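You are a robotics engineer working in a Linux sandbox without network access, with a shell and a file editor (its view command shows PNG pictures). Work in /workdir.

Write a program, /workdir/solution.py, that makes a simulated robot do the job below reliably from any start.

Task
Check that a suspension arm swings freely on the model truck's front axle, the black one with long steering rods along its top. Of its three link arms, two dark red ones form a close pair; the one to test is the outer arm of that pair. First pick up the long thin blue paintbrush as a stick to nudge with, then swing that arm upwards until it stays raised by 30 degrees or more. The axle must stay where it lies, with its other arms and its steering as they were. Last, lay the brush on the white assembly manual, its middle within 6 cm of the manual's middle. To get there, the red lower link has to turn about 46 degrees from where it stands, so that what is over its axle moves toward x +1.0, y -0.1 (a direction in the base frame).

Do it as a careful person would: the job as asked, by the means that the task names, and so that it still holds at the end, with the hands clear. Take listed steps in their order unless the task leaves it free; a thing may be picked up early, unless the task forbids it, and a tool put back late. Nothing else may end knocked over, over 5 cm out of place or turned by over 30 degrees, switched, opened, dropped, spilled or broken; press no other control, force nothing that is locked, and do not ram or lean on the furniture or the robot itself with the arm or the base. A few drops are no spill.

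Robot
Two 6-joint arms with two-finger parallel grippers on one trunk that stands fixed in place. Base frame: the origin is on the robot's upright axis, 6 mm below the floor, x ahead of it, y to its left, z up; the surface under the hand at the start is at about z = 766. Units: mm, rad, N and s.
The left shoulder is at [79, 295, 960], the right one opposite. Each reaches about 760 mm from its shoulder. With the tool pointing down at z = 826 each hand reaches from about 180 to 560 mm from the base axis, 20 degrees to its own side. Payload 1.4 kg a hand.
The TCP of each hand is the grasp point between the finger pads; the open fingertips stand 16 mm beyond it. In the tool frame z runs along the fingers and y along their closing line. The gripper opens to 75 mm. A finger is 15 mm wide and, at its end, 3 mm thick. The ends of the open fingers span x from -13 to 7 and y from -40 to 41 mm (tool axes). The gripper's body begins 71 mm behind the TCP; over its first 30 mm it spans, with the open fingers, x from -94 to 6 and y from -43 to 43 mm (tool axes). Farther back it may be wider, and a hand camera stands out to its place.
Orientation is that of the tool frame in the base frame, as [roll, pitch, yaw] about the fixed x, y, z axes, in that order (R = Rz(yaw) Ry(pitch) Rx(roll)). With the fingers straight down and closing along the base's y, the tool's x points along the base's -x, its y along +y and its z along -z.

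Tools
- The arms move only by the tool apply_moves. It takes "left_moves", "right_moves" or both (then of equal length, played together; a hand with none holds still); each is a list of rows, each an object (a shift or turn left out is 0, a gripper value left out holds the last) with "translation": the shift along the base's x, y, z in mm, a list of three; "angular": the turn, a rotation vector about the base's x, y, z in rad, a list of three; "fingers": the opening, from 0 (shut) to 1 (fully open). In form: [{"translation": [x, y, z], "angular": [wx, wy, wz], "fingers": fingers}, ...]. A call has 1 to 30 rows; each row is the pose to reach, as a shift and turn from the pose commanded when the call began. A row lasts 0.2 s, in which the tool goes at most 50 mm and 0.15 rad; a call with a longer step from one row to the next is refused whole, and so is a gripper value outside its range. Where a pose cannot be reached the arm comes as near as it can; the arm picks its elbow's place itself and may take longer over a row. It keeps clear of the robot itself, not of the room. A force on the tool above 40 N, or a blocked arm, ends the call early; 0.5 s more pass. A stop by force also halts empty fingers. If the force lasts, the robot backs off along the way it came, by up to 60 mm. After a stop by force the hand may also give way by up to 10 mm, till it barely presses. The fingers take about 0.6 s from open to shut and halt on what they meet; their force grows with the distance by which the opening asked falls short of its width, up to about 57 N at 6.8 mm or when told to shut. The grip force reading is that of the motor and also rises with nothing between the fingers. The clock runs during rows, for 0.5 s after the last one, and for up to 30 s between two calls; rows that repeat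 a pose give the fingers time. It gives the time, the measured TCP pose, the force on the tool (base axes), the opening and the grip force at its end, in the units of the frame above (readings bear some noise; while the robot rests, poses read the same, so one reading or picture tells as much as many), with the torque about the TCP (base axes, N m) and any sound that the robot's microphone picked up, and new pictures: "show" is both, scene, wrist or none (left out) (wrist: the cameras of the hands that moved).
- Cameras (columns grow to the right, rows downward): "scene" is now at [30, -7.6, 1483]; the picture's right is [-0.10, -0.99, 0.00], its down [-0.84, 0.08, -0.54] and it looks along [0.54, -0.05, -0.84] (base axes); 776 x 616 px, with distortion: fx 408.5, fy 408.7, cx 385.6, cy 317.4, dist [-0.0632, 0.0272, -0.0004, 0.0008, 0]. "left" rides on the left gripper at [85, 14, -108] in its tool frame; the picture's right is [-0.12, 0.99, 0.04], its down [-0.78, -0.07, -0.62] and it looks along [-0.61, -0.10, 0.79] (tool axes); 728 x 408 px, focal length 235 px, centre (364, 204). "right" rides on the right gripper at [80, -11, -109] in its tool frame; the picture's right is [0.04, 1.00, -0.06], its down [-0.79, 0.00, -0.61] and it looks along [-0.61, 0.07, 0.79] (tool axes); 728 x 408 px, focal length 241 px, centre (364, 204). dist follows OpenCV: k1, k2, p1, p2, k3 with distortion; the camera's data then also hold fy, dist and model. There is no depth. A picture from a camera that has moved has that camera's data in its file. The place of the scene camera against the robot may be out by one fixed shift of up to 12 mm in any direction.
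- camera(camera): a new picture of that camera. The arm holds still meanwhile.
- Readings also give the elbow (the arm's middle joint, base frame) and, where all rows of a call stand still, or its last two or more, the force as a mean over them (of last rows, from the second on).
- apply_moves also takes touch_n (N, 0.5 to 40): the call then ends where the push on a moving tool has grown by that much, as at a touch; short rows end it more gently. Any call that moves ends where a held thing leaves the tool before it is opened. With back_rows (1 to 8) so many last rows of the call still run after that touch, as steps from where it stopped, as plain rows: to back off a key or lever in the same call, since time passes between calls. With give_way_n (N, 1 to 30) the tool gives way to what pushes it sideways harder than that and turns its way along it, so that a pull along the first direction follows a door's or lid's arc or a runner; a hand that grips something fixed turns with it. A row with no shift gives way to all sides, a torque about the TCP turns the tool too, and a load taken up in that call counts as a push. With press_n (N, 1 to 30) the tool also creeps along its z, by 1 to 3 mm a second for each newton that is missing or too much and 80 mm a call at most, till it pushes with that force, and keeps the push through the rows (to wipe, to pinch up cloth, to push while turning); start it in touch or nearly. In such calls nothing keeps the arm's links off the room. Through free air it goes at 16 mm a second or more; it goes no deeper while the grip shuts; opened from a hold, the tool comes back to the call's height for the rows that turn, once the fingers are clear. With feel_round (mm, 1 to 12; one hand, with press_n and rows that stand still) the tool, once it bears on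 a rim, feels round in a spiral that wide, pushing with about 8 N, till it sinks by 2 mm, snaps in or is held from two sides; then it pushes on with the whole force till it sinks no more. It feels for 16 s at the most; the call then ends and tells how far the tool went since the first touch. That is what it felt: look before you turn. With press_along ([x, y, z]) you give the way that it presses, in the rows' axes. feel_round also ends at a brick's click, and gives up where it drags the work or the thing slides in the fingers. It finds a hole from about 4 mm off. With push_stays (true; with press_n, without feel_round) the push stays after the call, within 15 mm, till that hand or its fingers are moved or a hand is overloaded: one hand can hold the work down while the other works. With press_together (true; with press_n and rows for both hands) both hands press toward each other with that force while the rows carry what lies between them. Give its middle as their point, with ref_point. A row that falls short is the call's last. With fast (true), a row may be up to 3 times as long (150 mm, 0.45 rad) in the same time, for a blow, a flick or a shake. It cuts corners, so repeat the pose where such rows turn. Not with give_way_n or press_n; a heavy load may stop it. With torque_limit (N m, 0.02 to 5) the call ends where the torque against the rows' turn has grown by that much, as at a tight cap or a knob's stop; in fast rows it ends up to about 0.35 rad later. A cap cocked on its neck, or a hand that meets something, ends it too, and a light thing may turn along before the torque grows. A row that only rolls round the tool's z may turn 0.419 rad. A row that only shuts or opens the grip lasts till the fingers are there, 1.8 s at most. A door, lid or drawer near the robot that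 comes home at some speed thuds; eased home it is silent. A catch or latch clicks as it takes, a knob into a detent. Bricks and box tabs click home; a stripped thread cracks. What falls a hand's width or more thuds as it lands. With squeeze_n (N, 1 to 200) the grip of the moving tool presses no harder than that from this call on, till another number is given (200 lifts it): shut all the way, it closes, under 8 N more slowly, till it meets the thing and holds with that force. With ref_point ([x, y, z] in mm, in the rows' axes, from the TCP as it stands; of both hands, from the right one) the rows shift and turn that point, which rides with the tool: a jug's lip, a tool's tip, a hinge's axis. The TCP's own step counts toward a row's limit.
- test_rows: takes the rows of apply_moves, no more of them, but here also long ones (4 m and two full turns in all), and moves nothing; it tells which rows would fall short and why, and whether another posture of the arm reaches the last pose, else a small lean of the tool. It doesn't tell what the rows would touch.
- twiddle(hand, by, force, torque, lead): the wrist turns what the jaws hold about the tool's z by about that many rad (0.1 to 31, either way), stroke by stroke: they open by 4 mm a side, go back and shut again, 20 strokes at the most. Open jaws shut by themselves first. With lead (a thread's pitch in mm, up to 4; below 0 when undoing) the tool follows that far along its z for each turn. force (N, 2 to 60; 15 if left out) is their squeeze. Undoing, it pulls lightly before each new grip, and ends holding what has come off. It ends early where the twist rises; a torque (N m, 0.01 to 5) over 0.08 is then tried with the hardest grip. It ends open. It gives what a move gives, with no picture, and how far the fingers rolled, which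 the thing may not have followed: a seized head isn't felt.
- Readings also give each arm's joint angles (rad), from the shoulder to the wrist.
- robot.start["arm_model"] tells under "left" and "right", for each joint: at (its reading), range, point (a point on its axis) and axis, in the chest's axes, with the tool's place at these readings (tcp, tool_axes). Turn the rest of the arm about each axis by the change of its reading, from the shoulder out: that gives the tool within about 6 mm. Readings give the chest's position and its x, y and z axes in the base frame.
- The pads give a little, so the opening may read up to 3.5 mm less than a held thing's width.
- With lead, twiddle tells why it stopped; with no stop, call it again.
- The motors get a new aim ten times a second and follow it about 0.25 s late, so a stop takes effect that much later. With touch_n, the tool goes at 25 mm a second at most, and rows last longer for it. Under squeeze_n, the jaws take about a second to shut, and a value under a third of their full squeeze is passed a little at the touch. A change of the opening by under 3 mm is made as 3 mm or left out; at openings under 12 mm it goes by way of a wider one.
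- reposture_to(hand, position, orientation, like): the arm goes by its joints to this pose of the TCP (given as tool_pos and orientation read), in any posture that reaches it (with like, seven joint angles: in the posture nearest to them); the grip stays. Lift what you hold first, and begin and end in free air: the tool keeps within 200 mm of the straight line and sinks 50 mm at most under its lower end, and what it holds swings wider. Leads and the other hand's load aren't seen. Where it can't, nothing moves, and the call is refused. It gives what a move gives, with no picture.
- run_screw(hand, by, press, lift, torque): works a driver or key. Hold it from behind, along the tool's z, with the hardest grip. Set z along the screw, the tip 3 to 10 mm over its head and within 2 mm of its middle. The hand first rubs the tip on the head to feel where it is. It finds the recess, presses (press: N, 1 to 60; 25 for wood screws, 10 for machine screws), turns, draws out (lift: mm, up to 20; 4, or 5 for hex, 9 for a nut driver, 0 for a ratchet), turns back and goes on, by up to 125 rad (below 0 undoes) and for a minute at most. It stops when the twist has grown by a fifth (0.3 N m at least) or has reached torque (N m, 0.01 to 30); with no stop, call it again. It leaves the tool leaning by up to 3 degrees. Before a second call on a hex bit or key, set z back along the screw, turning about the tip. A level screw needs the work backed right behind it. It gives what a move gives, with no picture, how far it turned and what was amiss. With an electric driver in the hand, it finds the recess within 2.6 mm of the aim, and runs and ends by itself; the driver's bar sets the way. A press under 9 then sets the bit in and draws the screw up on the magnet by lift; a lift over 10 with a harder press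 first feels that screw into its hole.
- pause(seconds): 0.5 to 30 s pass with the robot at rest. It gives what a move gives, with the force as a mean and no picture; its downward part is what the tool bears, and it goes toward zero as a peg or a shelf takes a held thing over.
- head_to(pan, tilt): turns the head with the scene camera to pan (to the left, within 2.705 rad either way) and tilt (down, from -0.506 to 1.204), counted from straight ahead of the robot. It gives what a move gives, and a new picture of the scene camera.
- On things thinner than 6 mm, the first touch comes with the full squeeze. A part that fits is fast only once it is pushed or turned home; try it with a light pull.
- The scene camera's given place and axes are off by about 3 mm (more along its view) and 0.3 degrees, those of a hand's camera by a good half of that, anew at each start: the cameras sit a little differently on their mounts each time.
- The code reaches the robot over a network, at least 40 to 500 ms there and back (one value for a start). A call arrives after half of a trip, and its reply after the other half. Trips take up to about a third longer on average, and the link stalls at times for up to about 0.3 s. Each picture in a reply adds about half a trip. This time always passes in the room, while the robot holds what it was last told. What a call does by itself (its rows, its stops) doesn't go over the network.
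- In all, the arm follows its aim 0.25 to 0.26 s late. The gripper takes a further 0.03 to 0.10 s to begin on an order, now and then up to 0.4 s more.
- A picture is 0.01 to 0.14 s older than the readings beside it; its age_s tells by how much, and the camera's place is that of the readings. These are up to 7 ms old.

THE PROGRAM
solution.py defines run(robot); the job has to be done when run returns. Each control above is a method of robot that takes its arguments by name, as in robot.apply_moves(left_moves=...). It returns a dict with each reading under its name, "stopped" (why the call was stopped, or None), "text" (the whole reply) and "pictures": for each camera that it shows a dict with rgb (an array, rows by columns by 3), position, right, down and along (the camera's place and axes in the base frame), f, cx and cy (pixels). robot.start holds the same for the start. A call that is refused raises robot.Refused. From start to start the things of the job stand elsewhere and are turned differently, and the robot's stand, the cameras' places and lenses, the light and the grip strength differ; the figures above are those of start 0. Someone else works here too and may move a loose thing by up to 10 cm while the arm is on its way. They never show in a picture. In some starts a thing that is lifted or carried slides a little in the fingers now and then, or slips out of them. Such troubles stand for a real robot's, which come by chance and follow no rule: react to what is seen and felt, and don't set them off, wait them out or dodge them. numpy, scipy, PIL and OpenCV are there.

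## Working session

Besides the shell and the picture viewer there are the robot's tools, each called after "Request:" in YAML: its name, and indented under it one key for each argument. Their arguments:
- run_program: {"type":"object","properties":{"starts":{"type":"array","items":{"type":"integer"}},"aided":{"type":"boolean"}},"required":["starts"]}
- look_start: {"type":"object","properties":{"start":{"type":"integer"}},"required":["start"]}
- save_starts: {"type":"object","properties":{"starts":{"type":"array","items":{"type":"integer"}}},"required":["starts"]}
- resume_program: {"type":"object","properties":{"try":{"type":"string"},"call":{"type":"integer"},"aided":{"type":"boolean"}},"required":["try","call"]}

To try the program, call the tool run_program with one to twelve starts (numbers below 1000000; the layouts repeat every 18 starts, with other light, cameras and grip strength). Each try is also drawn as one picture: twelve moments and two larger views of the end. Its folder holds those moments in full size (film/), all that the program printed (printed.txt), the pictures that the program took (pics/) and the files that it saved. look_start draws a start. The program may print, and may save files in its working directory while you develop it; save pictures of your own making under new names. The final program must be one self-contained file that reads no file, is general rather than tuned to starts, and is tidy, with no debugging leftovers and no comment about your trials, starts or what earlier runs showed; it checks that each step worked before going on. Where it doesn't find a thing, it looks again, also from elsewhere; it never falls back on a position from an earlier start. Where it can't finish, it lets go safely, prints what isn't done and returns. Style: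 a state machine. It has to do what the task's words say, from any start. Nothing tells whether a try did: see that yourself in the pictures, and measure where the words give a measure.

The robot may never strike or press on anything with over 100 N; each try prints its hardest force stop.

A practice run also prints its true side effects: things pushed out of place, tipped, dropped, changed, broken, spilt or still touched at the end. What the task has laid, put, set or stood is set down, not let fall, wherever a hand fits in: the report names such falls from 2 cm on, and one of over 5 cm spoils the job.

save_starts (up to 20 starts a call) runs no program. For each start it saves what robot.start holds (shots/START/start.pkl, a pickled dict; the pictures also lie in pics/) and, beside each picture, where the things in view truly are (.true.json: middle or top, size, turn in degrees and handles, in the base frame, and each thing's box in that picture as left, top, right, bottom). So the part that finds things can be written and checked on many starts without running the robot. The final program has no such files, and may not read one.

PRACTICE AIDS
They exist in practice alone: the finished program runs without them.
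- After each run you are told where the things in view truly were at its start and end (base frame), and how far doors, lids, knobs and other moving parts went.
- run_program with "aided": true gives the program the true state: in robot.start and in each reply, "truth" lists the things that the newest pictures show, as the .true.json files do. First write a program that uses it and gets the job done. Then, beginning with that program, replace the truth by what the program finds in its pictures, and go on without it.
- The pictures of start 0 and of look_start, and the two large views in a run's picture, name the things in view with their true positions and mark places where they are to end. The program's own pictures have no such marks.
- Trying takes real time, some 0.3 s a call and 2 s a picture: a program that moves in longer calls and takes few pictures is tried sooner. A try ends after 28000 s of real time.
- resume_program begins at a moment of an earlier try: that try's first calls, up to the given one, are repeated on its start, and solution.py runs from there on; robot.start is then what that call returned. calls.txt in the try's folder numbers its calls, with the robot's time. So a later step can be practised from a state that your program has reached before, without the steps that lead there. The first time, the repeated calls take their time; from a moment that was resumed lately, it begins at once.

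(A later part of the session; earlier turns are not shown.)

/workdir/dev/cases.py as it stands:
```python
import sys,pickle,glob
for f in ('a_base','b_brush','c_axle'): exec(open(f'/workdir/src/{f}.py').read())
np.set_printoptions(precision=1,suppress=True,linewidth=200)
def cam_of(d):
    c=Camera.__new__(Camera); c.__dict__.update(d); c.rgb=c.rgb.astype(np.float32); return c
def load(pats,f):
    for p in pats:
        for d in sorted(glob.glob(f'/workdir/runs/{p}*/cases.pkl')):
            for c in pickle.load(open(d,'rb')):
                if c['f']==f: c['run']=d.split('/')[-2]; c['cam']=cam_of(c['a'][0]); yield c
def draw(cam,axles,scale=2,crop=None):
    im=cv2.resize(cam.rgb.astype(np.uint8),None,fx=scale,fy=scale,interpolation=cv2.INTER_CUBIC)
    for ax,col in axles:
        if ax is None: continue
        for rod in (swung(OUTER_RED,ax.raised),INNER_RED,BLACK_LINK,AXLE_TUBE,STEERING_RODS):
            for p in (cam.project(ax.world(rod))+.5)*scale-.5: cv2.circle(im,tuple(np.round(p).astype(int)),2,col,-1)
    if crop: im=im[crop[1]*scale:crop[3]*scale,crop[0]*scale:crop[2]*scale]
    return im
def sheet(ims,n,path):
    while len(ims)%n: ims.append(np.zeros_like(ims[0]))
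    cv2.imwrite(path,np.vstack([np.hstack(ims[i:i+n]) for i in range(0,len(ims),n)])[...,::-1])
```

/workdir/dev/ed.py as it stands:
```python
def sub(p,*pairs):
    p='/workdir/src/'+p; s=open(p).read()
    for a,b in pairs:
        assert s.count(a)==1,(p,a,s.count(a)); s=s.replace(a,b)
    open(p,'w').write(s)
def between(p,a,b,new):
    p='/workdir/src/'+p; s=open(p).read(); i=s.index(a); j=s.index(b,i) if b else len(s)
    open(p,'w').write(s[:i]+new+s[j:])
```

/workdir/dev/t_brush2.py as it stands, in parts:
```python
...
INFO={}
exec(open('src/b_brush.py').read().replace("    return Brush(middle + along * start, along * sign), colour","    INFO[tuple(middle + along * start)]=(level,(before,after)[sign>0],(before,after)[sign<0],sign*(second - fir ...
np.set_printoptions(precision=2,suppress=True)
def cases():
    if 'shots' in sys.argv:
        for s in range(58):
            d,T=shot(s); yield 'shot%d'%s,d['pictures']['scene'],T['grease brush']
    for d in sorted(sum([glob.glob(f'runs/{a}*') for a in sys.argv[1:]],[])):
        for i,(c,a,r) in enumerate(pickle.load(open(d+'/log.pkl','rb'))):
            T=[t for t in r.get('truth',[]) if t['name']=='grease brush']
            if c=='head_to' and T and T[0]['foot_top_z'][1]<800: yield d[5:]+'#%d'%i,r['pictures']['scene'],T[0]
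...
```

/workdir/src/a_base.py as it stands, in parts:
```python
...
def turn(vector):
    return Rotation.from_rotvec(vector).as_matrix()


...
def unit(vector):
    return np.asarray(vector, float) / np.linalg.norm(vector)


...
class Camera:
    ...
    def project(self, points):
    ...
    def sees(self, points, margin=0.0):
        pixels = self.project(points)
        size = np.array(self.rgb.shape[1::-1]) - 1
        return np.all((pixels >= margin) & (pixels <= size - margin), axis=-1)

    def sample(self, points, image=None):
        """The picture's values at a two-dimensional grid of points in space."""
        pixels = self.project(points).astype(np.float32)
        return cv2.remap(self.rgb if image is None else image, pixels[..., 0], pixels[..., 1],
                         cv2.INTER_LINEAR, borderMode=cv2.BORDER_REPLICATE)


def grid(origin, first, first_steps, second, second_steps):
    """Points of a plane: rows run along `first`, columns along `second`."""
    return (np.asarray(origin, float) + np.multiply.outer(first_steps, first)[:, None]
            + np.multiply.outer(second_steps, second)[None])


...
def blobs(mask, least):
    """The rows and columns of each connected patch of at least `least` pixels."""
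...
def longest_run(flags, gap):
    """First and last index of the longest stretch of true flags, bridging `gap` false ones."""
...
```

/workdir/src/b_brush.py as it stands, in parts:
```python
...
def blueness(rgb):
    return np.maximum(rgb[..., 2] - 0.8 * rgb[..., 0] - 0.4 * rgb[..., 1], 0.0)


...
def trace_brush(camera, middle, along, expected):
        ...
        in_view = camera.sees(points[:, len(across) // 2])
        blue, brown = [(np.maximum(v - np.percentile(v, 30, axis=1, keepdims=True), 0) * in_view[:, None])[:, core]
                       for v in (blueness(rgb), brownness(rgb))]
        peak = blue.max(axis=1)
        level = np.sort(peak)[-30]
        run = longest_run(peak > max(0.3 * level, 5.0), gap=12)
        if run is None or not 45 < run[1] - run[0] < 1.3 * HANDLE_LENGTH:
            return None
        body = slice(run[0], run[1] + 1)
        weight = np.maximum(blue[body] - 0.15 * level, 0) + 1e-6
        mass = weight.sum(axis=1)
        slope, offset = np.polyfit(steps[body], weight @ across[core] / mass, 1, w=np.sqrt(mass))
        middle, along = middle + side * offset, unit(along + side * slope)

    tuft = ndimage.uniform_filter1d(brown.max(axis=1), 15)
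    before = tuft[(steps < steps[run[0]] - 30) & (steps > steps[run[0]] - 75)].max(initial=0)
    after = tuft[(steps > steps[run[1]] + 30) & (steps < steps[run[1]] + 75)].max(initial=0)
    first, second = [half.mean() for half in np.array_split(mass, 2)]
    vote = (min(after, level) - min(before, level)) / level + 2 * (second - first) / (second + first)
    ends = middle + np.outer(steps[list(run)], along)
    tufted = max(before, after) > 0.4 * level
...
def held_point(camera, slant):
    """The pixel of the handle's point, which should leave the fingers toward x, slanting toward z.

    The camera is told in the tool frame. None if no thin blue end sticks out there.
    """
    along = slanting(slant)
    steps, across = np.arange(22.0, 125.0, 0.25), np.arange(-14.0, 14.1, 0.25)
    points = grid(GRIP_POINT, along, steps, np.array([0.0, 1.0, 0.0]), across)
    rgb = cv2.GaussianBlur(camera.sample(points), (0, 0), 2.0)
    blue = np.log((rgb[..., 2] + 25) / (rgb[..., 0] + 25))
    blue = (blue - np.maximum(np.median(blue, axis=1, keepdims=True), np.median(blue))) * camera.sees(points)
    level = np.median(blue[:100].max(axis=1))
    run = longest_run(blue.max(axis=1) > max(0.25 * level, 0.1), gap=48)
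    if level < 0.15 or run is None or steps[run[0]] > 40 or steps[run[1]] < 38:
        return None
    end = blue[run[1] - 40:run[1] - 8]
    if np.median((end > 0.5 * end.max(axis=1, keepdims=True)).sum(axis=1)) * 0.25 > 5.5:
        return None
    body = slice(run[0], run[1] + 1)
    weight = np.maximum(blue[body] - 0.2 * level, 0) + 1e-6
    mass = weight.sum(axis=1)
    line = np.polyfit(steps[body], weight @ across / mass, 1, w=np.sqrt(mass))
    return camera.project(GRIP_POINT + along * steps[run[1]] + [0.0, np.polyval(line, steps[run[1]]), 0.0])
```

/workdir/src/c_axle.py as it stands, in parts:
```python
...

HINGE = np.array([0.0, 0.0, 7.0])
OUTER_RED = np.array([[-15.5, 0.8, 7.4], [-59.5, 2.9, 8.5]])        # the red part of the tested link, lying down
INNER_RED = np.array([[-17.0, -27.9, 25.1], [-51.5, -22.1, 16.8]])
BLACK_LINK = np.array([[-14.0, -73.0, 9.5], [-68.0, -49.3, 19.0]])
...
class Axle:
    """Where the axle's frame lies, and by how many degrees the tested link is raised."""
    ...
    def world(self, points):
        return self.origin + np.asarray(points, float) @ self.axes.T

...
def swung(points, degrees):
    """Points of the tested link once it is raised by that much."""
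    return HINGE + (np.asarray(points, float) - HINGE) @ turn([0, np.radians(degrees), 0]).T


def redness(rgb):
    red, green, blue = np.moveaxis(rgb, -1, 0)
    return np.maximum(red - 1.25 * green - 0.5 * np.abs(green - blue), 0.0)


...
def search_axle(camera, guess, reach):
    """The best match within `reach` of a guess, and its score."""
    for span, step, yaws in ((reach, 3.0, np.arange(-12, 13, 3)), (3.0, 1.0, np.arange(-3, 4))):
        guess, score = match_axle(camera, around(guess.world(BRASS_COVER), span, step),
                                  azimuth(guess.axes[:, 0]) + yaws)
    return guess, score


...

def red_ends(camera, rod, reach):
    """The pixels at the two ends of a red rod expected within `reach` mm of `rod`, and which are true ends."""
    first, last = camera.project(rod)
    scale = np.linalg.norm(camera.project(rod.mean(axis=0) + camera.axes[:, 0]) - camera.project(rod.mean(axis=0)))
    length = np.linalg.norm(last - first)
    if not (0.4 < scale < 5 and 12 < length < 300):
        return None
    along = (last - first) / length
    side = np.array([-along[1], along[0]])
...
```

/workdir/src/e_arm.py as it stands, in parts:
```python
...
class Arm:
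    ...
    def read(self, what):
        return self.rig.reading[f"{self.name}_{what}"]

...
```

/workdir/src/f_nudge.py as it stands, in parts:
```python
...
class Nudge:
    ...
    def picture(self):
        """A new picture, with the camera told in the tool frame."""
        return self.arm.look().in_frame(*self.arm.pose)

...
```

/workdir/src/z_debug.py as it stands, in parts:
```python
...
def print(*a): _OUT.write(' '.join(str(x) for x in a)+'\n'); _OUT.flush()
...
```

```bash
cd /workdir && python - <<'E'
exec(open('dev/ed.py').read())
sub('b_brush.py',("""    run = longest_run(blue.max(axis=1) > max(0.25 * level, 0.1), gap=48)
""","""    shown = blue.max(axis=1) > max(0.25 * level, 0.1)
    run = longest_run(shown, gap=48)
"""),
("""    end = blue[run[1] - 40:run[1] - 8]
    if np.median((end > 0.5 * end.max(axis=1, keepdims=True)).sum(axis=1)) * 0.25 > 5.5:
        return None
    body = slice(run[0], run[1] + 1)
""","""    body = slice(run[0], run[1] + 1)
    end = blue[body][shown[body]][-40:]
    if np.median((end > 0.5 * end.max(axis=1, keepdims=True)).sum(axis=1)) * 0.25 > 6.0:
        return None
"""))
between('c_axle.py',"def red_ends(",None,'''def align_reds(camera, guess, reach, swing):
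    """The guess shifted across the view (mm) and with its link swung (degrees), so that both red links lie on red."""
    red = redness(cv2.GaussianBlur(camera.rgb, (0, 0), 1.2))
    red = cv2.GaussianBlur(red / (red + 8), (0, 0), 1.5)
    steps = np.arange(-reach, reach + 0.1)
    shifts = grid(np.zeros(3), camera.axes[:, 0], steps, camera.axes[:, 1], steps).reshape(-1, 3)
    best, best_score = guess, -np.inf
    for raised in np.unique(np.clip(guess.raised + np.arange(-swing, swing + 1, 2), *LINK_RANGE)):
        rods = np.vstack([np.linspace(*swung(OUTER_RED, raised), 20), np.linspace(*INNER_RED, 16)])
        points = shifts[:, None] + guess.world(rods)
        score = (camera.sample(points, red) * camera.sees(points)).sum(axis=1)
        score -= 0.1 * np.linalg.norm(shifts, axis=1) + 0.01 * abs(raised - guess.raised)
        if score.max() > best_score:
            best, best_score = Axle(guess.origin + shifts[score.argmax()], guess.axes, raised), score.max()
    return best


def distance_to(pixels, first, last):
    """How far pixels are from the line between two others."""
    part = np.clip((pixels - first) @ (last - first) / np.sum((last - first) ** 2), 0, 1)
    return np.linalg.norm(pixels - first - part[..., None] * (last - first), axis=-1)


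def red_ends(camera, rod, other):
    """The pixels at the two ends of the red link that is near `rod` rather than `other`, and which are true ends."""
    first, last = camera.project(rod)
    scale = np.linalg.norm(camera.project(rod.mean(axis=0) + camera.axes[:, 0]) - camera.project(rod.mean(axis=0)))
    length = np.linalg.norm(last - first)
    if not (0.4 < scale < 5 and 12 < length < 300):
        return None
    along = (last - first) / length
    side = np.array([-along[1], along[0]])
    steps, across = np.arange(-16 * scale, length + 16 * scale, 0.5), np.arange(-10 * scale, 10 * scale, 0.5)
    pixels = grid(first, along, steps, side, across).astype(np.float32)
    rgb = cv2.remap(camera.rgb, pixels[..., 0], pixels[..., 1], cv2.INTER_LINEAR)
    red = redness(cv2.GaussianBlur(rgb, (0, 0), 1.2))
    red *= distance_to(pixels, first, last) < distance_to(pixels, *camera.project(other))
    level = np.percentile(red.max(axis=1), 75)
    patches = list(blobs(red > max(0.3 * level, 4.0), 60)) if level > 6 else []
    if not patches:
        return None
    rows, columns = max(patches, key=lambda patch: red[patch].sum())
    line = np.polyfit(steps[rows], across[columns], 1, w=np.sqrt(red[rows, columns]))
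    on_rod = np.abs(across - np.polyval(line, steps)[:, None]) < 2.5 * scale
    profile = (red * on_rod).sum(axis=1)
    run = longest_run(profile > 0.5 * np.median(profile[np.unique(rows)]), gap=int(20 * scale))
    if run is None or steps[run[1]] - steps[run[0]] < 0.4 * length:
        return None
    blue = (blueness(rgb) / (rgb[..., 2] + 20) * on_rod).max(axis=1)
    ends, whole = [], []
    for index, outward in zip(run, (-0.25, 0.25)):
        step = steps[index] + outward
        end = first + along * step + side * np.polyval(line, step)
        inside = np.all(end > 3 * scale) and np.all(end < np.array(camera.rgb.shape[1::-1]) - 3 * scale)
        behind_brush = blue[max(index - 6, 0):index + 7].max() > 0.2
        ends.append(end)
        whole.append(inside and not behind_brush and 2 < index < len(steps) - 3)
    return np.array(ends), np.array(whole)


def fit_axle(camera, guess, shift_doubt, turn_doubt, swing_doubt, need_both=False):
    """Fit the axle to the red links in a close picture. The doubts (mm, degrees) weigh the guess."""
    aligned = align_reds(camera, guess, min(4 * shift_doubt, 16), round(1.5 * swing_doubt))
    rods = aligned.world(swung(OUTER_RED, aligned.raised)), aligned.world(INNER_RED)
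    outer = red_ends(camera, *rods)
    inner = red_ends(camera, *rods[::-1]) if camera.sees(rods[1], 10).all() else None
    if outer is None or (need_both and inner is None):
        return None
    pivot = OUTER_RED.mean(axis=0)
    doubts = np.r_[[shift_doubt] * 3, turn_doubt, turn_doubt, 2 * turn_doubt, swing_doubt]

    def changed(change):
        axes = guess.axes @ turn(np.radians(change[3:6]))
        return Axle(guess.world(pivot) + change[:3] - axes @ pivot, axes, guess.raised + change[6])

    def misses(change):
        axle, result = changed(change), []
        for seen, rod in ((outer, swung(OUTER_RED, axle.raised)), (inner, INNER_RED)):
            if seen is not None:
                ends, whole = seen
                expected = camera.project(axle.world(rod))
                along = unit(expected[1] - expected[0])
                result += [(expected - ends) @ along * whole, (expected - ends) @ [-along[1], along[0]]]
        return np.concatenate(result)

    fit = least_squares(lambda change: np.r_[misses(change) / 0.5, change / doubts], np.zeros(7))
    seen = changed(fit.x)
    return seen if fit.cost < 25 and LINK_RANGE[0] - 3 < seen.raised < LINK_RANGE[1] + 5 else None


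def measure_axle(camera, guess):
    """The axle and its link's angle in a close picture of both red links, or None."""
    rough, score = search_axle(camera, guess, 45)
    if score < 1.0:
        return None
    tries = [(guess.raised, 12.0 if guess.raised else 1.0)] + [(angle, 12.0) for angle in (10, 28, 46)]
    for raised, doubt in tries:
        seen = fit_axle(camera, replace(rough, raised=raised), 12.0, 3.0, doubt, need_both=True)
        if seen is not None:
            return seen
    return None

''')
sub('c_axle.py',("HINGE = np.array([0.0, 0.0, 7.0])\n","HINGE = np.array([0.0, 0.0, 7.0])\nLINK_RANGE = -4.0, 54.0                                             # degrees, from the table to its stop\n"))
E
cat > dev/t_cases.py <<'E'
exec(open('/workdir/dev/cases.py').read())
import time
pats=sys.argv[1:]
for f in ('measure_axle','fit_axle','held_point'):
    n=0; E=[]; t=time.time()
    for c in load(pats,f):
        n+=1
        if f=='held_point':
            r=held_point(c['cam'],*c['a'][1:])
            if r is None or (c['r'] is not None and np.abs(r-c['r']).max()>1): print(f,c['run'],c['i'],r,c['r'])
            continue
        g=Axle(**c['a'][1]); old=c['r'] and Axle(**c['r']); true=c['L']['now']+.8
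        if g.raised<-8: continue
        r=globals()[f](c['cam'],g,*c['a'][2:],**c['k']); P=OUTER_RED[1]
        if r: E.append(r.raised-true)
        if r is None or abs(r.raised-true)>3.5 or (old and np.linalg.norm(old.world(P)-r.world(P))>2.5):
            print(f,c['run'],c['i'],'true %.1f guess %.1f'%(true,g.raised),'new',r and (round(float(r.raised),1),r.world(P)-g.world(P)),'old',old and (round(float(old.raised),1),old.world(P)-g.world(P)))
    print(f,n,'%.2fs each'%((time.time()-t)/max(n,1)),E and (np.mean(E).round(1),np.std(E).round(1)))
E
python dev/t_cases.py 015 011
```

```text
measure_axle 015_start13 130 true -3.6 guess -3.5 new (-3.5, array([ 2.4, -1.7, -1.5])) old (-11.1, array([14.1, -4.3, -1.7]))
measure_axle 015_start13 328 true 46.9 guess -0.5 new (45.8, array([-3.2, -4.1, -1.6])) old (45.8, array([-0.5,  0.1, -5.9]))
measure_axle 015_start14 66 true 0.2 guess 0.4 new None old (1.0, array([ 5.6, -2.1, -0.3]))
measure_axle 015_start14 190 true 0.4 guess 0.5 new None old None
measure_axle 015_start14 233 true 1.6 guess -0.1 new None old None
measure_axle 015_start14 235 true 1.6 guess -0.1 new None old None
measure_axle 015_start14 255 true 1.6 guess 1.7 new None old None
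measure_axle 015_start14 423 true 53.8 guess 42.8 new None old None
measure_axle 015_start14 425 true 53.8 guess 42.8 new None old None
measure_axle 015_start2 47 true 0.1 guess -0.3 new (-0.5, array([ 0.5,  2. , -1.7])) old (-10.9, array([11.4, -1. ,  0.2]))
measure_axle 015_start2 108 true 0.6 guess -0.2 new (0.4, array([ 4.4,  0.6, -3.4])) old (-11.0, array([ 1.7, -4.6, -3.9]))
measure_axle 015_start2 170 true 0.9 guess 1.9 new (1.2, array([ 1.7,  3.2, -0.7])) old (-10.7, array([13.1,  1.3,  0.4]))
measure_axle 015_start2 210 true 0.9 guess 3.9 new (1.4, array([ -4.9, -20.5,  22.3])) old (-10.1, array([19.4, -7.2,  5.9]))
measure_axle 79 0.22s each (np.float64(-0.5), np.float64(0.5))
fit_axle 015_start13 109 true -3.6 guess 13.4 new None old None
fit_axle 015_start14 418 true 53.2 guess 46.4 new None old None
fit_axle 015_start2 205 true 0.9 guess 3.9 new None old None
fit_axle 228 0.02s each (np.float64(-0.3), np.float64(0.6))
held_point 286 0.01s each []
```

```bash
cd /workdir && wc -l src/*.py && cat src/a_base.py
```

```text
  162 src/a_base.py
  133 src/b_brush.py
  197 src/c_axle.py
   41 src/d_manual.py
  200 src/e_arm.py
  214 src/f_nudge.py
  371 src/g_job.py
   49 src/z_debug.py
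 1367 total
"""Raise the outer red link of the front axle with the paintbrush, then lay the brush on the manual.

The left hand takes the brush near its point, slides the point under the link and lifts it, guided by the
hand's camera. It lays the brush down between the arms, and the right hand takes it on to the manual.
A brush that lies badly for the hand that needs it is first laid down better. `Job` is the state machine.
Lengths are in mm.
"""

import copy
import functools
import itertools
from dataclasses import dataclass, replace

import cv2
import numpy as np
from scipy import ndimage
from scipy.optimize import least_squares
from scipy.spatial.transform import Rotation

UP = np.array([0.0, 0.0, 1.0])
STAND_FRONT, STAND_TOP = 150.0, 860.0          # the box that the robot's arms stand on
STAND_MARGIN = 21.0                            # the robot keeps its hands this far from it


class StepFailed(Exception):
    """A step did not do what it should have."""


# --------------------------------------------------------------------------- geometry

def turn(vector):
    return Rotation.from_rotvec(vector).as_matrix()


def turn_vector(matrix):
    return Rotation.from_matrix(matrix).as_rotvec()


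def unit(vector):
    return np.asarray(vector, float) / np.linalg.norm(vector)


def heading(degrees):
    return np.array([np.cos(np.radians(degrees)), np.sin(np.radians(degrees)), 0.0])


def slanting(degrees):
    """The tool's x, turned toward its z."""
    return heading(degrees)[[0, 2, 1]]


def azimuth(vector):
    return float(np.degrees(np.arctan2(vector[1], vector[0])))


def at_height(point, z):
    return np.array([point[0], point[1], z], float)


def flat_distance(a, b):
    return float(np.hypot(a[0] - b[0], a[1] - b[1]))


def tool_axes(direction, lean=0.0, bank=0.0):
    """Fingers down and the tool's x toward `direction`; they lean toward x and bank toward y (degrees)."""
    x = heading(direction)
    y = np.cross(-UP, x)
    return turn(-x * np.radians(bank)) @ turn(y * np.radians(lean)) @ np.column_stack([x, y, -UP])


class Camera:
    """A picture with the place and the lens of the camera that took it."""

    def __init__(self, picture):
        self.rgb = np.asarray(picture["rgb"], np.float32)
        self.position = np.array(picture["position"], float)
        self.axes = np.column_stack([picture["right"], picture["down"], picture["along"]]).astype(float)
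        self.focal = np.array([picture["f"], picture.get("fy", picture["f"])], float)
        self.centre = np.array([picture["cx"], picture["cy"]], float) - 0.5
        self.dist = np.array(picture.get("dist", np.zeros(5)), float)

    def in_frame(self, origin, axes):
        """The same picture, with the camera's place told in another frame."""
        other = copy.copy(self)
        other.position = axes.T @ (self.position - origin)
        other.axes = axes.T @ self.axes
        return other

    def project(self, points):
        local = (np.asarray(points, float) - self.position) @ self.axes
        depth = np.maximum(local[..., 2], 1e-3)
        x, y = np.clip(local[..., 0] / depth, -9, 9), np.clip(local[..., 1] / depth, -9, 9)
        k1, k2, p1, p2, k3 = self.dist
        r2 = np.minimum(x * x + y * y, 3.0)
        radial = 1 + r2 * (k1 + r2 * (k2 + r2 * k3))
        bent = np.stack([x * radial + 2 * p1 * x * y + p2 * (r2 + 2 * x * x),
                         y * radial + 2 * p2 * x * y + p1 * (r2 + 2 * y * y)], axis=-1)
        return bent * self.focal + self.centre

    def ray(self, pixel):
        bent = (np.asarray(pixel, float) - self.centre) / self.focal
        x, y = cv2.undistortPoints(bent.reshape(1, 1, 2), np.eye(3), self.dist).ravel()
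        return self.axes @ unit([x, y, 1.0])

    def on_level(self, pixel, z):
        ray = self.ray(pixel)
        return self.position + ray * (z - self.position[2]) / min(ray[2], -1e-3)

    def sees(self, points, margin=0.0):
        pixels = self.project(points)
        size = np.array(self.rgb.shape[1::-1]) - 1
        return np.all((pixels >= margin) & (pixels <= size - margin), axis=-1)

    def sample(self, points, image=None):
        """The picture's values at a two-dimensional grid of points in space."""
        pixels = self.project(points).astype(np.float32)
        return cv2.remap(self.rgb if image is None else image, pixels[..., 0], pixels[..., 1],
                         cv2.INTER_LINEAR, borderMode=cv2.BORDER_REPLICATE)


def grid(origin, first, first_steps, second, second_steps):
    """Points of a plane: rows run along `first`, columns along `second`."""
    return (np.asarray(origin, float) + np.multiply.outer(first_steps, first)[:, None]
            + np.multiply.outer(second_steps, second)[None])


def level_grid(x_range, y_range, z, step):
    return grid((0, 0, z), heading(0), np.arange(*x_range, step), heading(90), np.arange(*y_range, step))


def ridges(image, size):
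    """What stands out above its surroundings and is narrower than `size` pixels."""
    return cv2.morphologyEx(image, cv2.MORPH_TOPHAT, np.ones((size, size), np.uint8))


def blobs(mask, least):
    """The rows and columns of each connected patch of at least `least` pixels."""
    count, labels, stats, _ = cv2.connectedComponentsWithStats(mask.astype(np.uint8))
    for label in range(1, count):
        left, top, width, height, area = stats[label]
        if area >= least:
            rows, columns = np.nonzero(labels[top:top + height, left:left + width] == label)
            yield rows + top, columns + left


def main_axis(points, weights=None):
    """The middle, the direction, the length and the breadth of a cloud of points."""
    middle = np.average(points, axis=0, weights=weights)
    spread, axes = np.linalg.eigh(np.cov(points.T, aweights=weights))
    along = (points - middle) @ axes[:, -1]
    middle = middle + axes[:, -1] * (along.max() + along.min()) / 2
    return middle, axes[:, -1], float(np.ptp(along)), float(np.sqrt(12 * max(spread[-2], 0.0)))


def longest_run(flags, gap):
    """First and last index of the longest stretch of true flags, bridging `gap` false ones."""
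    index = np.flatnonzero(flags)
    if not len(index):
        return None
    run = max(np.split(index, np.flatnonzero(np.diff(index) > gap + 1) + 1), key=len)
    return run[0], run[-1]
```

```bash
cd /workdir && cat src/f_nudge.py
```

```text
# --------------------------------------------------------------------------- nudging the link

LEVER = 53.0                   # how far from the hinge the brush goes under the link
LINK_SIDE = 2.6                # the link's y there
OVERLAP = 5.5                  # how far the point goes past the link's middle
POINT_RADIUS = 1.5
RIM_HEIGHT = 23.0              # what the brush and the fingers clear beside the axle
PRESS_ANGLE = 15.0             # degrees by which the table makes the brush pivot, so that it surely touches
LIGHT_SQUEEZE = 18.0           # N; under it the brush pivots easily in the pads
RAISE_TO = 48.0


class BrushLost(StepFailed):
    """The brush is no longer held as it has to be."""


def cluttered(camera, axle, points):
    """Where something lies on the white mat about the axle, for a grid of points."""
    mat = np.percentile(camera.sample(level_grid((-40, 140), (-120, 60), 0, 6) + axle.origin).mean(axis=2), 80)
    return (camera.sample(points).mean(axis=2) < 0.4 * mat) & (axle.local(points)[..., 0] > -80)


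def ways_in(camera, axle, stick_out):
    """Directions (axle frame) and slopes at which the brush clears what lies beside the link, the freest first."""
    spot = np.array([-LEVER, LINK_SIDE, 3.0])
    steps = np.arange(16.0, stick_out + 36.0)
    ways = []
    for direction in range(240, 276, 5):
        lane = grid(spot, -heading(direction), steps, heading(direction + 90), np.arange(-6.0, 6.1, 2.0))
        taken = cluttered(camera, axle, axle.world(lane)).any(axis=1)
        free = steps[taken.argmax()] if taken.any() else steps[-1]
        slope = np.degrees(np.arctan2(RIM_HEIGHT, free + OVERLAP))
        if free < stick_out + 25:
            slope = max(slope, np.degrees(np.arcsin((RIM_HEIGHT + 7) / stick_out)))
        ways.append((free - 0.4 * abs(direction - 270), direction, float(np.clip(slope, 20, 31))))
    return [way[1:] for way in sorted(ways, reverse=True)]


class Nudge:
    """Guides the point of the held brush under the link and lifts it, by the hand's own camera.

    It keeps the tool's pose in the axle's frame: readings carry it along, pictures correct it. The brush
    pivots in the pads under a light push, so lowering the hand keeps its point down on the table.
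    """

    def __init__(self, arm, axle, slant):
        self.arm, self.frame, self.raised = arm, axle.axes, axle.raised
        self.shift, self.twist = -at_height(axle.origin, arm.table_z) @ axle.axes, np.eye(3)
        self.aim_axes, self.way = self.axes, None
        self.slant, self.stick_out, self.side = slant, 0.0, 0.0
        self.measure_point(self.picture())

    @property
    def position(self):
        return self.arm.position @ self.frame + self.shift

    @property
    def axes(self):
        return self.twist @ self.frame.T @ self.arm.axes

    @property
    def point(self):
        return self.position + self.axes @ self.point_in_tool(self.slant)

    @property
    def slope(self):
        return self.slant - np.degrees(np.arcsin(self.axes[2, 0]))

    def point_in_tool(self, slant):
        return GRIP_POINT + self.stick_out * slanting(slant) + [0.0, self.side, 0.0]

    def picture(self):
        """A new picture, with the camera told in the tool frame."""
        return self.arm.look().in_frame(*self.arm.pose)

    def from_axle(self, camera):
        return camera.in_frame(-self.axes.T @ self.position, self.axes.T)

    def measure_point(self, camera, near_link=False):
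        """See how far the point sticks out, unless the link may be hiding it."""
        pixel = held_point(camera, self.slant)
        if pixel is None:
            raise BrushLost("the brush's point does not stick out of the fingers")
        if near_link:
            view = self.from_axle(camera)
            rod = swung(OUTER_RED, self.raised)
            if abs(unit(np.cross(view.ray(pixel), rod[1] - rod[0])) @ (view.position - rod[0])) < 6:
                return
        normal, ray = slanting(self.slant + 90), camera.ray(pixel)
        point = camera.position + ray * ((GRIP_POINT - camera.position) @ normal) / (ray @ normal)
        self.stick_out, self.side = (point - GRIP_POINT) @ slanting(self.slant), point[1]
        if self.stick_out < 42 or not camera.sees(point + 4 * slanting(self.slant)):
            raise BrushLost("the brush has slid too far in the fingers")

    def accept(self, seen):
        self.shift = self.shift + seen.local(self.position) - self.position
        self.twist, self.raised = seen.axes.T @ self.twist, seen.raised

    def observe(self, swing=None):
        """Correct the pose by a picture; `swing` is the angle to which the link has presumably been moved."""
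        camera = self.picture()
        guess = Axle(np.zeros(3), np.eye(3), self.raised if swing is None else swing)
        seen = fit_axle(self.from_axle(camera), guess, 2.0, 0.6, 0.1 if swing is None else 8.0)
        if seen is None:
            raise StepFailed("the link is not where it should be")
        self.accept(seen)
        while self.point[2] < POINT_RADIUS and self.slant > -30:
            self.slant -= 0.2
        self.measure_point(camera, near_link=True)

    def pose(self, point, slope=None):
        """The arm's pose that brings the brush's point to a place; with `slope`, pressed down to that slope."""
        slant = self.slant if slope is None else slope + np.degrees(np.arcsin(self.aim_axes[2, 0]))
        position = np.asarray(point, float) - self.shift - self.aim_axes @ self.point_in_tool(slant)
        return self.frame @ position, self.frame @ self.twist.T @ self.aim_axes

    def go(self, *points, slope=None, speed=40.0):
        self.arm.move(*[self.pose(point, slope) for point in points], speed=speed, touching=slope is not None)
        if not self.arm.holding:
            raise BrushLost("the brush has slipped out of the fingers")

    def lookout(self):
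        """Where the point is when the camera has both red links well in view."""
        point = np.array([-85.0, 0.0, 55.0 + 0.5 * max(self.raised, 0.0)])
        mount = self.arm.mount
        eye = point + self.aim_axes @ (mount.position - self.point_in_tool(self.slant))
        ray = self.aim_axes @ mount.ray((mount.centre[0], 75))
        point[1] += -15 - (eye + ray * (15 - eye[2]) / ray[2])[1]
        return point

    def face(self, direction, slope):
        """Take this way in for the brush, and tell whether the arm can work from it."""
        self.way = direction, slope
        self.aim_axes = tool_axes(direction, max(self.slant - slope - PRESS_ANGLE, -36.0))
        places = self.lookout(), (-LEVER, -OVERLAP, -20), (-30, -OVERLAP, 25)
        return all(self.arm.room(*self.pose(place)) > 0.06 for place in places)

    def survey(self):
        """From above, measure where the axle lies and how far the link is raised."""
        for offset in ((0, 0, 0), (-8, -15, 5), (-8, 20, 15), (-30, -25, 25)):
            place = self.lookout() + offset
            self.go(at_height(self.point, max(self.point[2], place[2])), place, speed=120)
            camera = self.picture()
            seen = measure_axle(self.from_axle(camera), Axle(np.zeros(3), np.eye(3), self.raised))
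            if seen is not None:
                self.accept(seen)
                return camera
        raise StepFailed("the hand's camera does not find the red links")

    def slide_under(self):
        """Set the point on the table beside the link and slide it under, as the hand sinks."""
        slope = self.way[1]
        x = -LEVER * np.cos(np.radians(self.raised))
        self.go((x, LINK_SIDE + 18, self.point[2]), (x, LINK_SIDE + 10, 22), speed=80)
        self.observe()
        self.go((x, LINK_SIDE + 10, 9))
        self.arm.grip(0, LIGHT_SQUEEZE)
        self.observe()
        self.go((x, LINK_SIDE + 9, POINT_RADIUS), slope=slope + 3, speed=25)
        self.observe()
        link_at = self.shift[1]
        for _ in range(8):
            y = self.point[1]
            if self.shift[1] - link_at > 3.5:
                raise StepFailed("the brush pushes the link aside")
            if -3.5 < y - (LINK_SIDE - OVERLAP) < 1.5:
                self.arm.grip(0)
                return
            ahead = max(LINK_SIDE - OVERLAP - 0.5, min(y - 5.5, LINK_SIDE + 2))
            self.go((x, ahead, POINT_RADIUS), slope=max(slope, self.slope - 2), speed=18)
            self.observe()
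        raise StepFailed("the brush does not get under the link")

    def lift(self):
        """Carry the link up along its arc, a stretch at a time."""
        start = self.raised

        def under_link(angle):
            return (-LEVER * np.cos(np.radians(max(angle, start))), LINK_SIDE - OVERLAP - 0.5,
                    POINT_RADIUS + LEVER * np.sin(np.radians(angle)))

        angle = 0.0
        for _ in range(8):
            ahead = RAISE_TO - (self.raised if angle > start else angle)
            if ahead < 2:
                return
            goal = angle + np.clip(0.7 * ahead, 2.0, 15.0)
            self.go(*[under_link(step) for step in np.linspace(angle, goal, 4)[1:]], speed=25)
            self.observe(swing=max(self.raised + goal - max(angle, start), start))
            angle = goal
            if self.raised < angle - 12:
                raise StepFailed("the link does not follow the brush")

    def withdraw(self):
        """Draw the point out sideways, so that it can rise without touching the link, and rise."""
        x, y, z = self.point
        clear = self.lookout()[2]
        if z < clear - 10:
            beside = (x, max(y, LINK_SIDE + 16), max(z, 3.0))
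            self.arm.move(self.pose(beside), speed=30, touching=True)
            self.arm.move(self.pose(at_height(beside, clear)), speed=80)

    def attempt(self):
        """Slide under the link and lift it once. The point always ends clear of the link."""
        try:
            self.slide_under()
            self.lift()
        finally:
            if self.arm.holding:
                self.arm.grip(0)
                self.withdraw()
                self.face(*self.way)
```

```bash
cd /workdir && cat src/g_job.py
```

```text
# --------------------------------------------------------------------------- taking and carrying the brush

LANE_X = 285.0                 # the middle of the bare strip of table between the robot and the mat
LANE_Y = {"left": (20.0, 260.0), "right": (-260.0, -20.0)}
MAT_X = 420.0                  # beyond this, things stand on the table
LOOK_HEIGHT, HOVER_HEIGHT, CARRY_HEIGHT = 70.0, 28.0, 30.0


@dataclass(frozen=True)
class Grasp:
    """How a hand holds the brush: how far from the point, whether the tool's x faces the point, and its tilt."""
    arm: Arm
    distance: float
    faces_point: bool
    lean: float = 0.0
    bank: float = 0.0

    def centred_pose(self, brush, height):
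        """The tool's pose over a lying brush, with its lowest fingertip `height` above the table."""
        axes = tool_axes(azimuth(-brush.along if self.faces_point else brush.along), self.lean, self.bank)
        z = self.arm.table_z + height - (FINGERTIP @ axes[2]).min()
        return at_height(brush.at(self.distance) - axes @ GRIP_POINT, z), axes

    def stand_gap(self, brush, height=-12.0):
        return self.arm.stand_gap(*self.centred_pose(brush, height))

    def pose(self, brush, height):
        """The centred pose, or one a little beside it where the stand is in the way."""
        position, axes = self.centred_pose(brush, height)
        return position + np.clip(3 - self.stand_gap(brush), 0, 23) * heading(0), axes

    def likeness(self, other):
        """How much two grasps have in common, from 0 to 1."""
        if (self.arm, self.faces_point) != (other.arm, other.faces_point):
            return 0.0
        return np.mean([True, self.distance == other.distance, self.lean == other.lean, self.bank == other.bank])

    @property
    def middle(self):
        """The brush's middle in the tool frame."""
        return GRIP_POINT + slanting(self.lean) * (self.distance - BRUSH_LENGTH / 2) * (1 if self.faces_point else -1)

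    def in_lane(self, position, axes):
        """This pose, shifted so that the brush is over the bare strip, where it can be turned freely."""
        x, y, _ = position + axes @ self.middle
        return position + [LANE_X - x, np.clip(y, *LANE_Y[self.arm.name]) - y, 0.0], axes

    def reaches(self, brush, room=0.08, gap=6.0):
        """Whether the hand gets to the brush and from there to the bare strip, with so much to spare."""
        lane = self.in_lane(*self.pose(brush, CARRY_HEIGHT))
        if self.stand_gap(brush) < gap or self.arm.stand_gap(*lane) < 6:
            return False
        return all(self.arm.room(*pose) > room for pose in (self.pose(brush, -12), self.pose(brush, LOOK_HEIGHT), lane))

    def hangs_over_things(self, brush):
        position, axes = self.pose(brush, 0)
        x, _, z = (position + self.arm.corners[-3:] @ axes.T).T
        return np.any((x > MAT_X) & (z < self.arm.table_z + 72))

    def carry(self, pose):
        """Carry the brush low over the table to a pose."""
        ends = self.in_lane(*self.arm.pose), self.in_lane(*pose)
        way = [axes for _, axes in self.arm.joint_way(*ends)]
        middles = np.linspace(*[position + axes @ self.middle for position, axes in ends], len(way))
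        self.arm.move(*[(middle - axes @ self.middle, axes) for middle, axes in zip(middles, way)], pose, speed=140)

    def first_place(self, places):
        """The first of these places where the brush can be laid, and the grasp rolled about the brush for it."""
        options = itertools.product(range(len(places)), (0, 12, -12, 22, -22, 32, -32))
        for rank, bank in sorted(options, key=lambda option: option[0] + 3 * abs(option[1])):
            grasp = replace(self, bank=bank)
            if grasp.reaches(places[rank]):
                return grasp, places[rank]
        return None


def stick_grasp(arm, brush, **spare):
    """The grasp that leaves as much of the point sticking out as the hand's camera sees, or None."""
    for lean in (14, 8):
        distance = max([52] + [d for d in range(52, 84)
                               if arm.mount.sees(GRIP_POINT + slanting(lean - PRESS_ANGLE) * (d + 14), 4)])
        grasp = Grasp(arm, distance, True, lean)
        if grasp.reaches(brush, **spare) and not grasp.hangs_over_things(brush):
            return grasp
    return None


def carrying_grasps(arms):
    """All grasps for carrying, each with how awkward it is."""
    tilts = itertools.product((0, 15, -15, 30, -30), (0, 10, -10, 18, -18, 26, -26))
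    for (rank, arm), distance, faces_point, (lean, bank) in itertools.product(
            enumerate(arms), (118, 100, 140, 80, 160, 62, 182, 45, 30), (True, False), tilts):
        awkward = 0.3 * rank + abs(distance - 118) / 40 + abs(lean) / 20 + (bank / 12) ** 2
        yield Grasp(arm, distance, faces_point, lean, bank), awkward


def places_for_stick(arm):
    """Places from which this hand can take the brush as a stick."""
    places = [Brush.centred((LANE_X, y), pointing) for y in (140, 70)
              for pointing in sorted(range(40, 260, 10), key=lambda pointing: abs(pointing - 110))]
    return [place for place in places if stick_grasp(arm, place, room=0.2, gap=20)]


def places_between_hands():
    return [Brush.centred((LANE_X, 10), pointing) for pointing in (100, 260, 280, 80, 130, 230, 310, 50, 180, 0)]


def places_on_manual(arm, manual):
    """Places on the manual, from its very middle and along its length to a little nearer to the arm."""
    nearer = unit(at_height(arm.base - manual.middle, 0))
    options = sorted(itertools.product((0, 15, 30), range(-90, 90, 15)), key=lambda o: o[0] + abs(o[1]) / 4)
    return [Brush.centred(manual.middle + nearer * shift, manual.direction + skew + flip)
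            for shift, skew in options for flip in (0, 180)]


# --------------------------------------------------------------------------- the job

BRUSH_ZONE = (120, 720), (-520, 620)
AXLE_ZONE = (200, 1000), (-400, 700)
MANUAL_ZONE = (330, 680), (-400, 0)
PARKED = {"left": (np.array([270.0, 470.0, 980.0]), tool_axes(205)),
          "right": (np.array([270.0, -470.0, 980.0]), tool_axes(155))}
HEAD_POSES = (0.0, 1.0), (0.3, 0.9), (-0.3, 0.9), (0.0, 0.7)
SEARCH_POSES = (("left", (290, 120, 910), 80), ("right", (290, -120, 910), 280),
                ("left", (380, 330, 930), 180), ("right", (380, -250, 930), 180))
RAISED_WELL, RAISED_ENOUGH = 42.0, 34.0        # degrees; the job asks for 30
LAID_WELL = 42.0                               # mm; the job allows 60
MOST_FAILURES, MOST_PICKS = 14, 20


class Job:
    """The state machine. Each state is a method that returns the next one, or raises StepFailed."""

    def __init__(self, robot):
        self.rig = Rig(robot)
        self.left, self.right = self.rig.left, self.rig.right
        self.scene = self.axle = self.manual = self.brush = None
        self.raised = 0.0          # the link's angle as last measured
        self.lookout = None        # the left hand's pose from which it was measured
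        self.grasp = None          # the grasp in use
        self.tried = []            # the grasps tried since the brush was last lifted
        self.places = None         # where the brush is to be laid; None while it serves as a stick
        self.laid = False
        self.failures = self.picks = 0

    def run(self):
        state = self.look_round
        while state is not None:
            try:
                state = state()
            except StepFailed as failure:
                print(f"{state.__name__}: {failure}")
                self.failures += 1
                state = self.recover if self.failures < MOST_FAILURES else self.give_up

    # ---- looking

    def park(self, but=None):
        for arm in (self.left, self.right):
            if arm is not but and np.linalg.norm(arm.position - PARKED[arm.name][0]) > 25:
                arm.travel(PARKED[arm.name])

    def views(self):
        """The latest picture of the scene, then others from elsewhere."""
        yield self.scene
        for head in HEAD_POSES[1:]:
            yield self.rig.look(*head)
        for name, position, direction in SEARCH_POSES:
            arm = getattr(self, name)
            arm.grip(FULL_OPENING)
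            arm.travel((np.array(position, float), tool_axes(direction)))
            camera = arm.look()
            self.park()
            yield camera

    def search(self, what, find, height, zone):
        for camera in self.views():
            found = find(camera, (self.left.table_z + self.right.table_z) / 2 + height, *zone)
            if found is not None:
                return found
        raise StepFailed(f"the {what} is nowhere to be seen")

    def crowding(self, distance):
        """How much of the fingers' room beside the brush, so far from its point, other things take up."""
        beside = np.r_[-30:-10:3, 12:31:3]
        points = grid(self.brush.at(distance), self.brush.along, np.arange(-18, 19, 3),
                      np.cross(UP, self.brush.along), beside)
        return float(cluttered(self.scene, self.axle, points).mean())

    # ---- states

    def look_round(self):
        self.park()
        self.scene = self.rig.look(*HEAD_POSES[0])
        self.brush = self.search("brush", find_brush, BRUSH_RADIUS, BRUSH_ZONE)
        self.laid = False
        if self.raised < RAISED_ENOUGH:
            self.axle = self.search("axle", find_axle, 0.0, AXLE_ZONE)
            return self.choose_grasp
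        self.manual = self.search("manual", find_manual, BRUSH_RADIUS, MANUAL_ZONE)
        self.laid = flat_distance(self.brush.middle, self.manual.middle) < LAID_WELL
        return self.check_link if self.laid else self.choose_grasp

    def choose_grasp(self):
        """Take the brush as a stick, or else by the soundest grasp that brings it to where it is needed next."""
        if self.raised < RAISED_ENOUGH:
            self.grasp, self.places = stick_grasp(self.left, self.brush), None
            if self.grasp and self.tried.count(self.grasp) < 2 and self.crowding(self.grasp.distance) < 0.02:
                return self.pick_up
            ready = places_for_stick(self.left)
            places = {self.left: ready, self.right: ready + places_between_hands()}
        else:
            places = {self.right: places_on_manual(self.right, self.manual) + places_between_hands(),
                      self.left: places_between_hands()}
        crowding = functools.cache(self.crowding)

        def cost(option):
            grasp, awkward = option
            cramped = np.clip(14 - grasp.stand_gap(self.brush, -30), 0, 14) / 12 - min(grasp.stand_gap(self.brush), 0)
            return awkward + cramped + 12 * crowding(grasp.distance) + sum(map(grasp.likeness, self.tried))

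        for grasp, _ in sorted(carrying_grasps(places), key=cost):
            # A brush close to the stand may lie farther from it than it seems from here.
            if (grasp.reaches(self.brush, gap=-20.0) and not grasp.hangs_over_things(self.brush)
                    and grasp.first_place(places[grasp.arm])):
                self.grasp, self.places = grasp, places[grasp.arm]
                return self.pick_up
        raise StepFailed("neither hand reaches the brush")

    def pick_up(self):
        self.picks += 1
        if self.picks > MOST_PICKS:
            return self.give_up
        arm = self.grasp.arm
        self.tried.append(self.grasp)
        self.park(but=arm)
        if not self.straddle():
            return self.choose_grasp
        arm.grip(0)
        if arm.holding:
            arm.rise(CARRY_HEIGHT, speed=50, touching=True)
        if not arm.holding:
            arm.grip(30)
            raise StepFailed("the fingers have not caught the brush")
        self.tried.clear()
        return self.raise_link if self.places is None else self.put_down

    def straddle(self):
        """Bring the open fingers down on both sides of the brush, looking again at each height.

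        False if the brush turns out to lie where this grasp does not reach.
        """
        grasp, arm = self.grasp, self.grasp.arm
        heights = [LOOK_HEIGHT, HOVER_HEIGHT + (20 if self.crowding(grasp.distance) > 0.1 else 0), 0.0]
        level, ground = 0, arm.table_z
        arm.grip(PICK_OPENING)
        arm.travel(grasp.pose(self.brush, LOOK_HEIGHT))
        for _ in range(12):
            seen = find_brush(arm.look(), ground + BRUSH_RADIUS, *BRUSH_ZONE, self.brush)
            if seen is None:
                raise StepFailed("the hand's camera does not find the brush")
            self.brush = seen
            if not grasp.reaches(seen, room=0.0, gap=-3.0):
                return False
            position, axes = grasp.pose(seen, heights[level])
            miss = np.abs(np.array([seen.along, np.cross(UP, seen.along)]) @ (position - arm.position))
            skew = np.degrees(np.linalg.norm(turn_vector(axes @ arm.axes.T)))
            near = miss[0] < (6 if self.places is None else 12) and miss[1] < 7 and skew < 8
            if level == 2 and near:
                arm.table_z = ground
                arm.rise(-8, touching=True)
                return True
            if level == 1 and near:
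                level, ground = 2, arm.touch_down(*grasp.pose(seen, 0))
            else:
                if level == 2:
                    arm.rise(heights[1], speed=80, touching=True)
                level = 0 if miss.max() > 30 else 1
                arm.move(grasp.pose(seen, heights[level]), speed=100)
        raise StepFailed("the fingers do not come to stand beside the brush")

    def raise_link(self):
        self.axle.raised = self.raised
        nudge = Nudge(self.left, self.axle, self.grasp.lean)
        if not any(nudge.face(*way) for way in ways_in(self.scene, self.axle, nudge.stick_out)):
            raise StepFailed("the left hand does not reach the link")
        self.grasp.carry(nudge.pose(nudge.lookout()))
        try:
            for attempts_left in (2, 1, 0):
                camera = nudge.survey()
                self.raised, self.lookout = nudge.raised, self.left.pose
                if self.raised >= RAISED_WELL or not attempts_left:
                    break
                nudge.measure_point(camera)
                try:
                    nudge.attempt()
                except StepFailed as failure:
                    if isinstance(failure, BrushLost) or not self.left.holding:
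                        raise
                    print(f"raise_link: {failure}")
        finally:
            self.grasp = replace(self.grasp, distance=nudge.stick_out, lean=nudge.slant)
        if self.raised < RAISED_ENOUGH:
            raise StepFailed("the link is not raised enough")
        self.places = places_between_hands()
        return self.put_down

    def put_down(self):
        found = self.grasp.first_place(self.places)
        if found is None:
            raise StepFailed("there is no place within reach to lay the brush")
        grasp, place = found
        grasp.carry(grasp.pose(place, CARRY_HEIGHT))
        if not grasp.arm.holding:
            raise StepFailed("the brush has slipped out of the fingers")
        self.let_go(grasp.arm, grasp.pose(place, 4))
        return self.look_round

    @staticmethod
    def let_go(arm, pose):
        """Set the brush down by touch, ease off, open the fingers and rise."""
        arm.touch_down(*pose)
        arm.rise(1.0, touching=True)
        arm.grip(24)
        arm.rise(60, speed=80)

    def check_link(self):
        self.left.grip(FULL_OPENING)
        self.left.travel(self.lookout)
        guess = Axle(at_height(self.axle.origin, self.left.table_z), self.axle.axes, self.raised)
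        seen = measure_axle(self.left.look(), guess)
        self.park()
        if seen is None:
            raise StepFailed("the hand's camera does not find the red links")
        self.raised = seen.raised
        if self.raised < RAISED_ENOUGH - 2:
            return self.look_round
        print(f"Done: the arm stays raised by {self.raised:.0f} degrees, and the brush lies "
              f"{flat_distance(self.brush.middle, self.manual.middle):.0f} mm from the manual's middle.")
        return None

    def recover(self):
        """Lay down what is held, bring the hands up, and start afresh from what is seen."""
        for arm in (self.left, self.right):
            if arm.position[2] < arm.table_z + 50:
                arm.rise(arm.table_z + 55 - arm.position[2], speed=60, touching=True)
        if self.grasp is not None and self.grasp.arm.holding:
            self.places = places_between_hands()
            return self.put_down
        return self.look_round

    def give_up(self):
        try:
            for arm in (self.left, self.right):
                if arm.holding:
                    position, axes = self.grasp.in_lane(*arm.pose)
                    arm.move((position, axes), speed=80)
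                    self.let_go(arm, (at_height(position, arm.table_z + 25), axes))
            self.park()
        except StepFailed as failure:
            print(f"give_up: {failure}")
        if self.raised < RAISED_ENOUGH:
            print("Not done: the outer red arm is not raised by 30 degrees.")
        if not self.laid:
            print("Not done: the brush does not lie on the manual.")
        return None


def run(robot):
    Job(robot).run()
```

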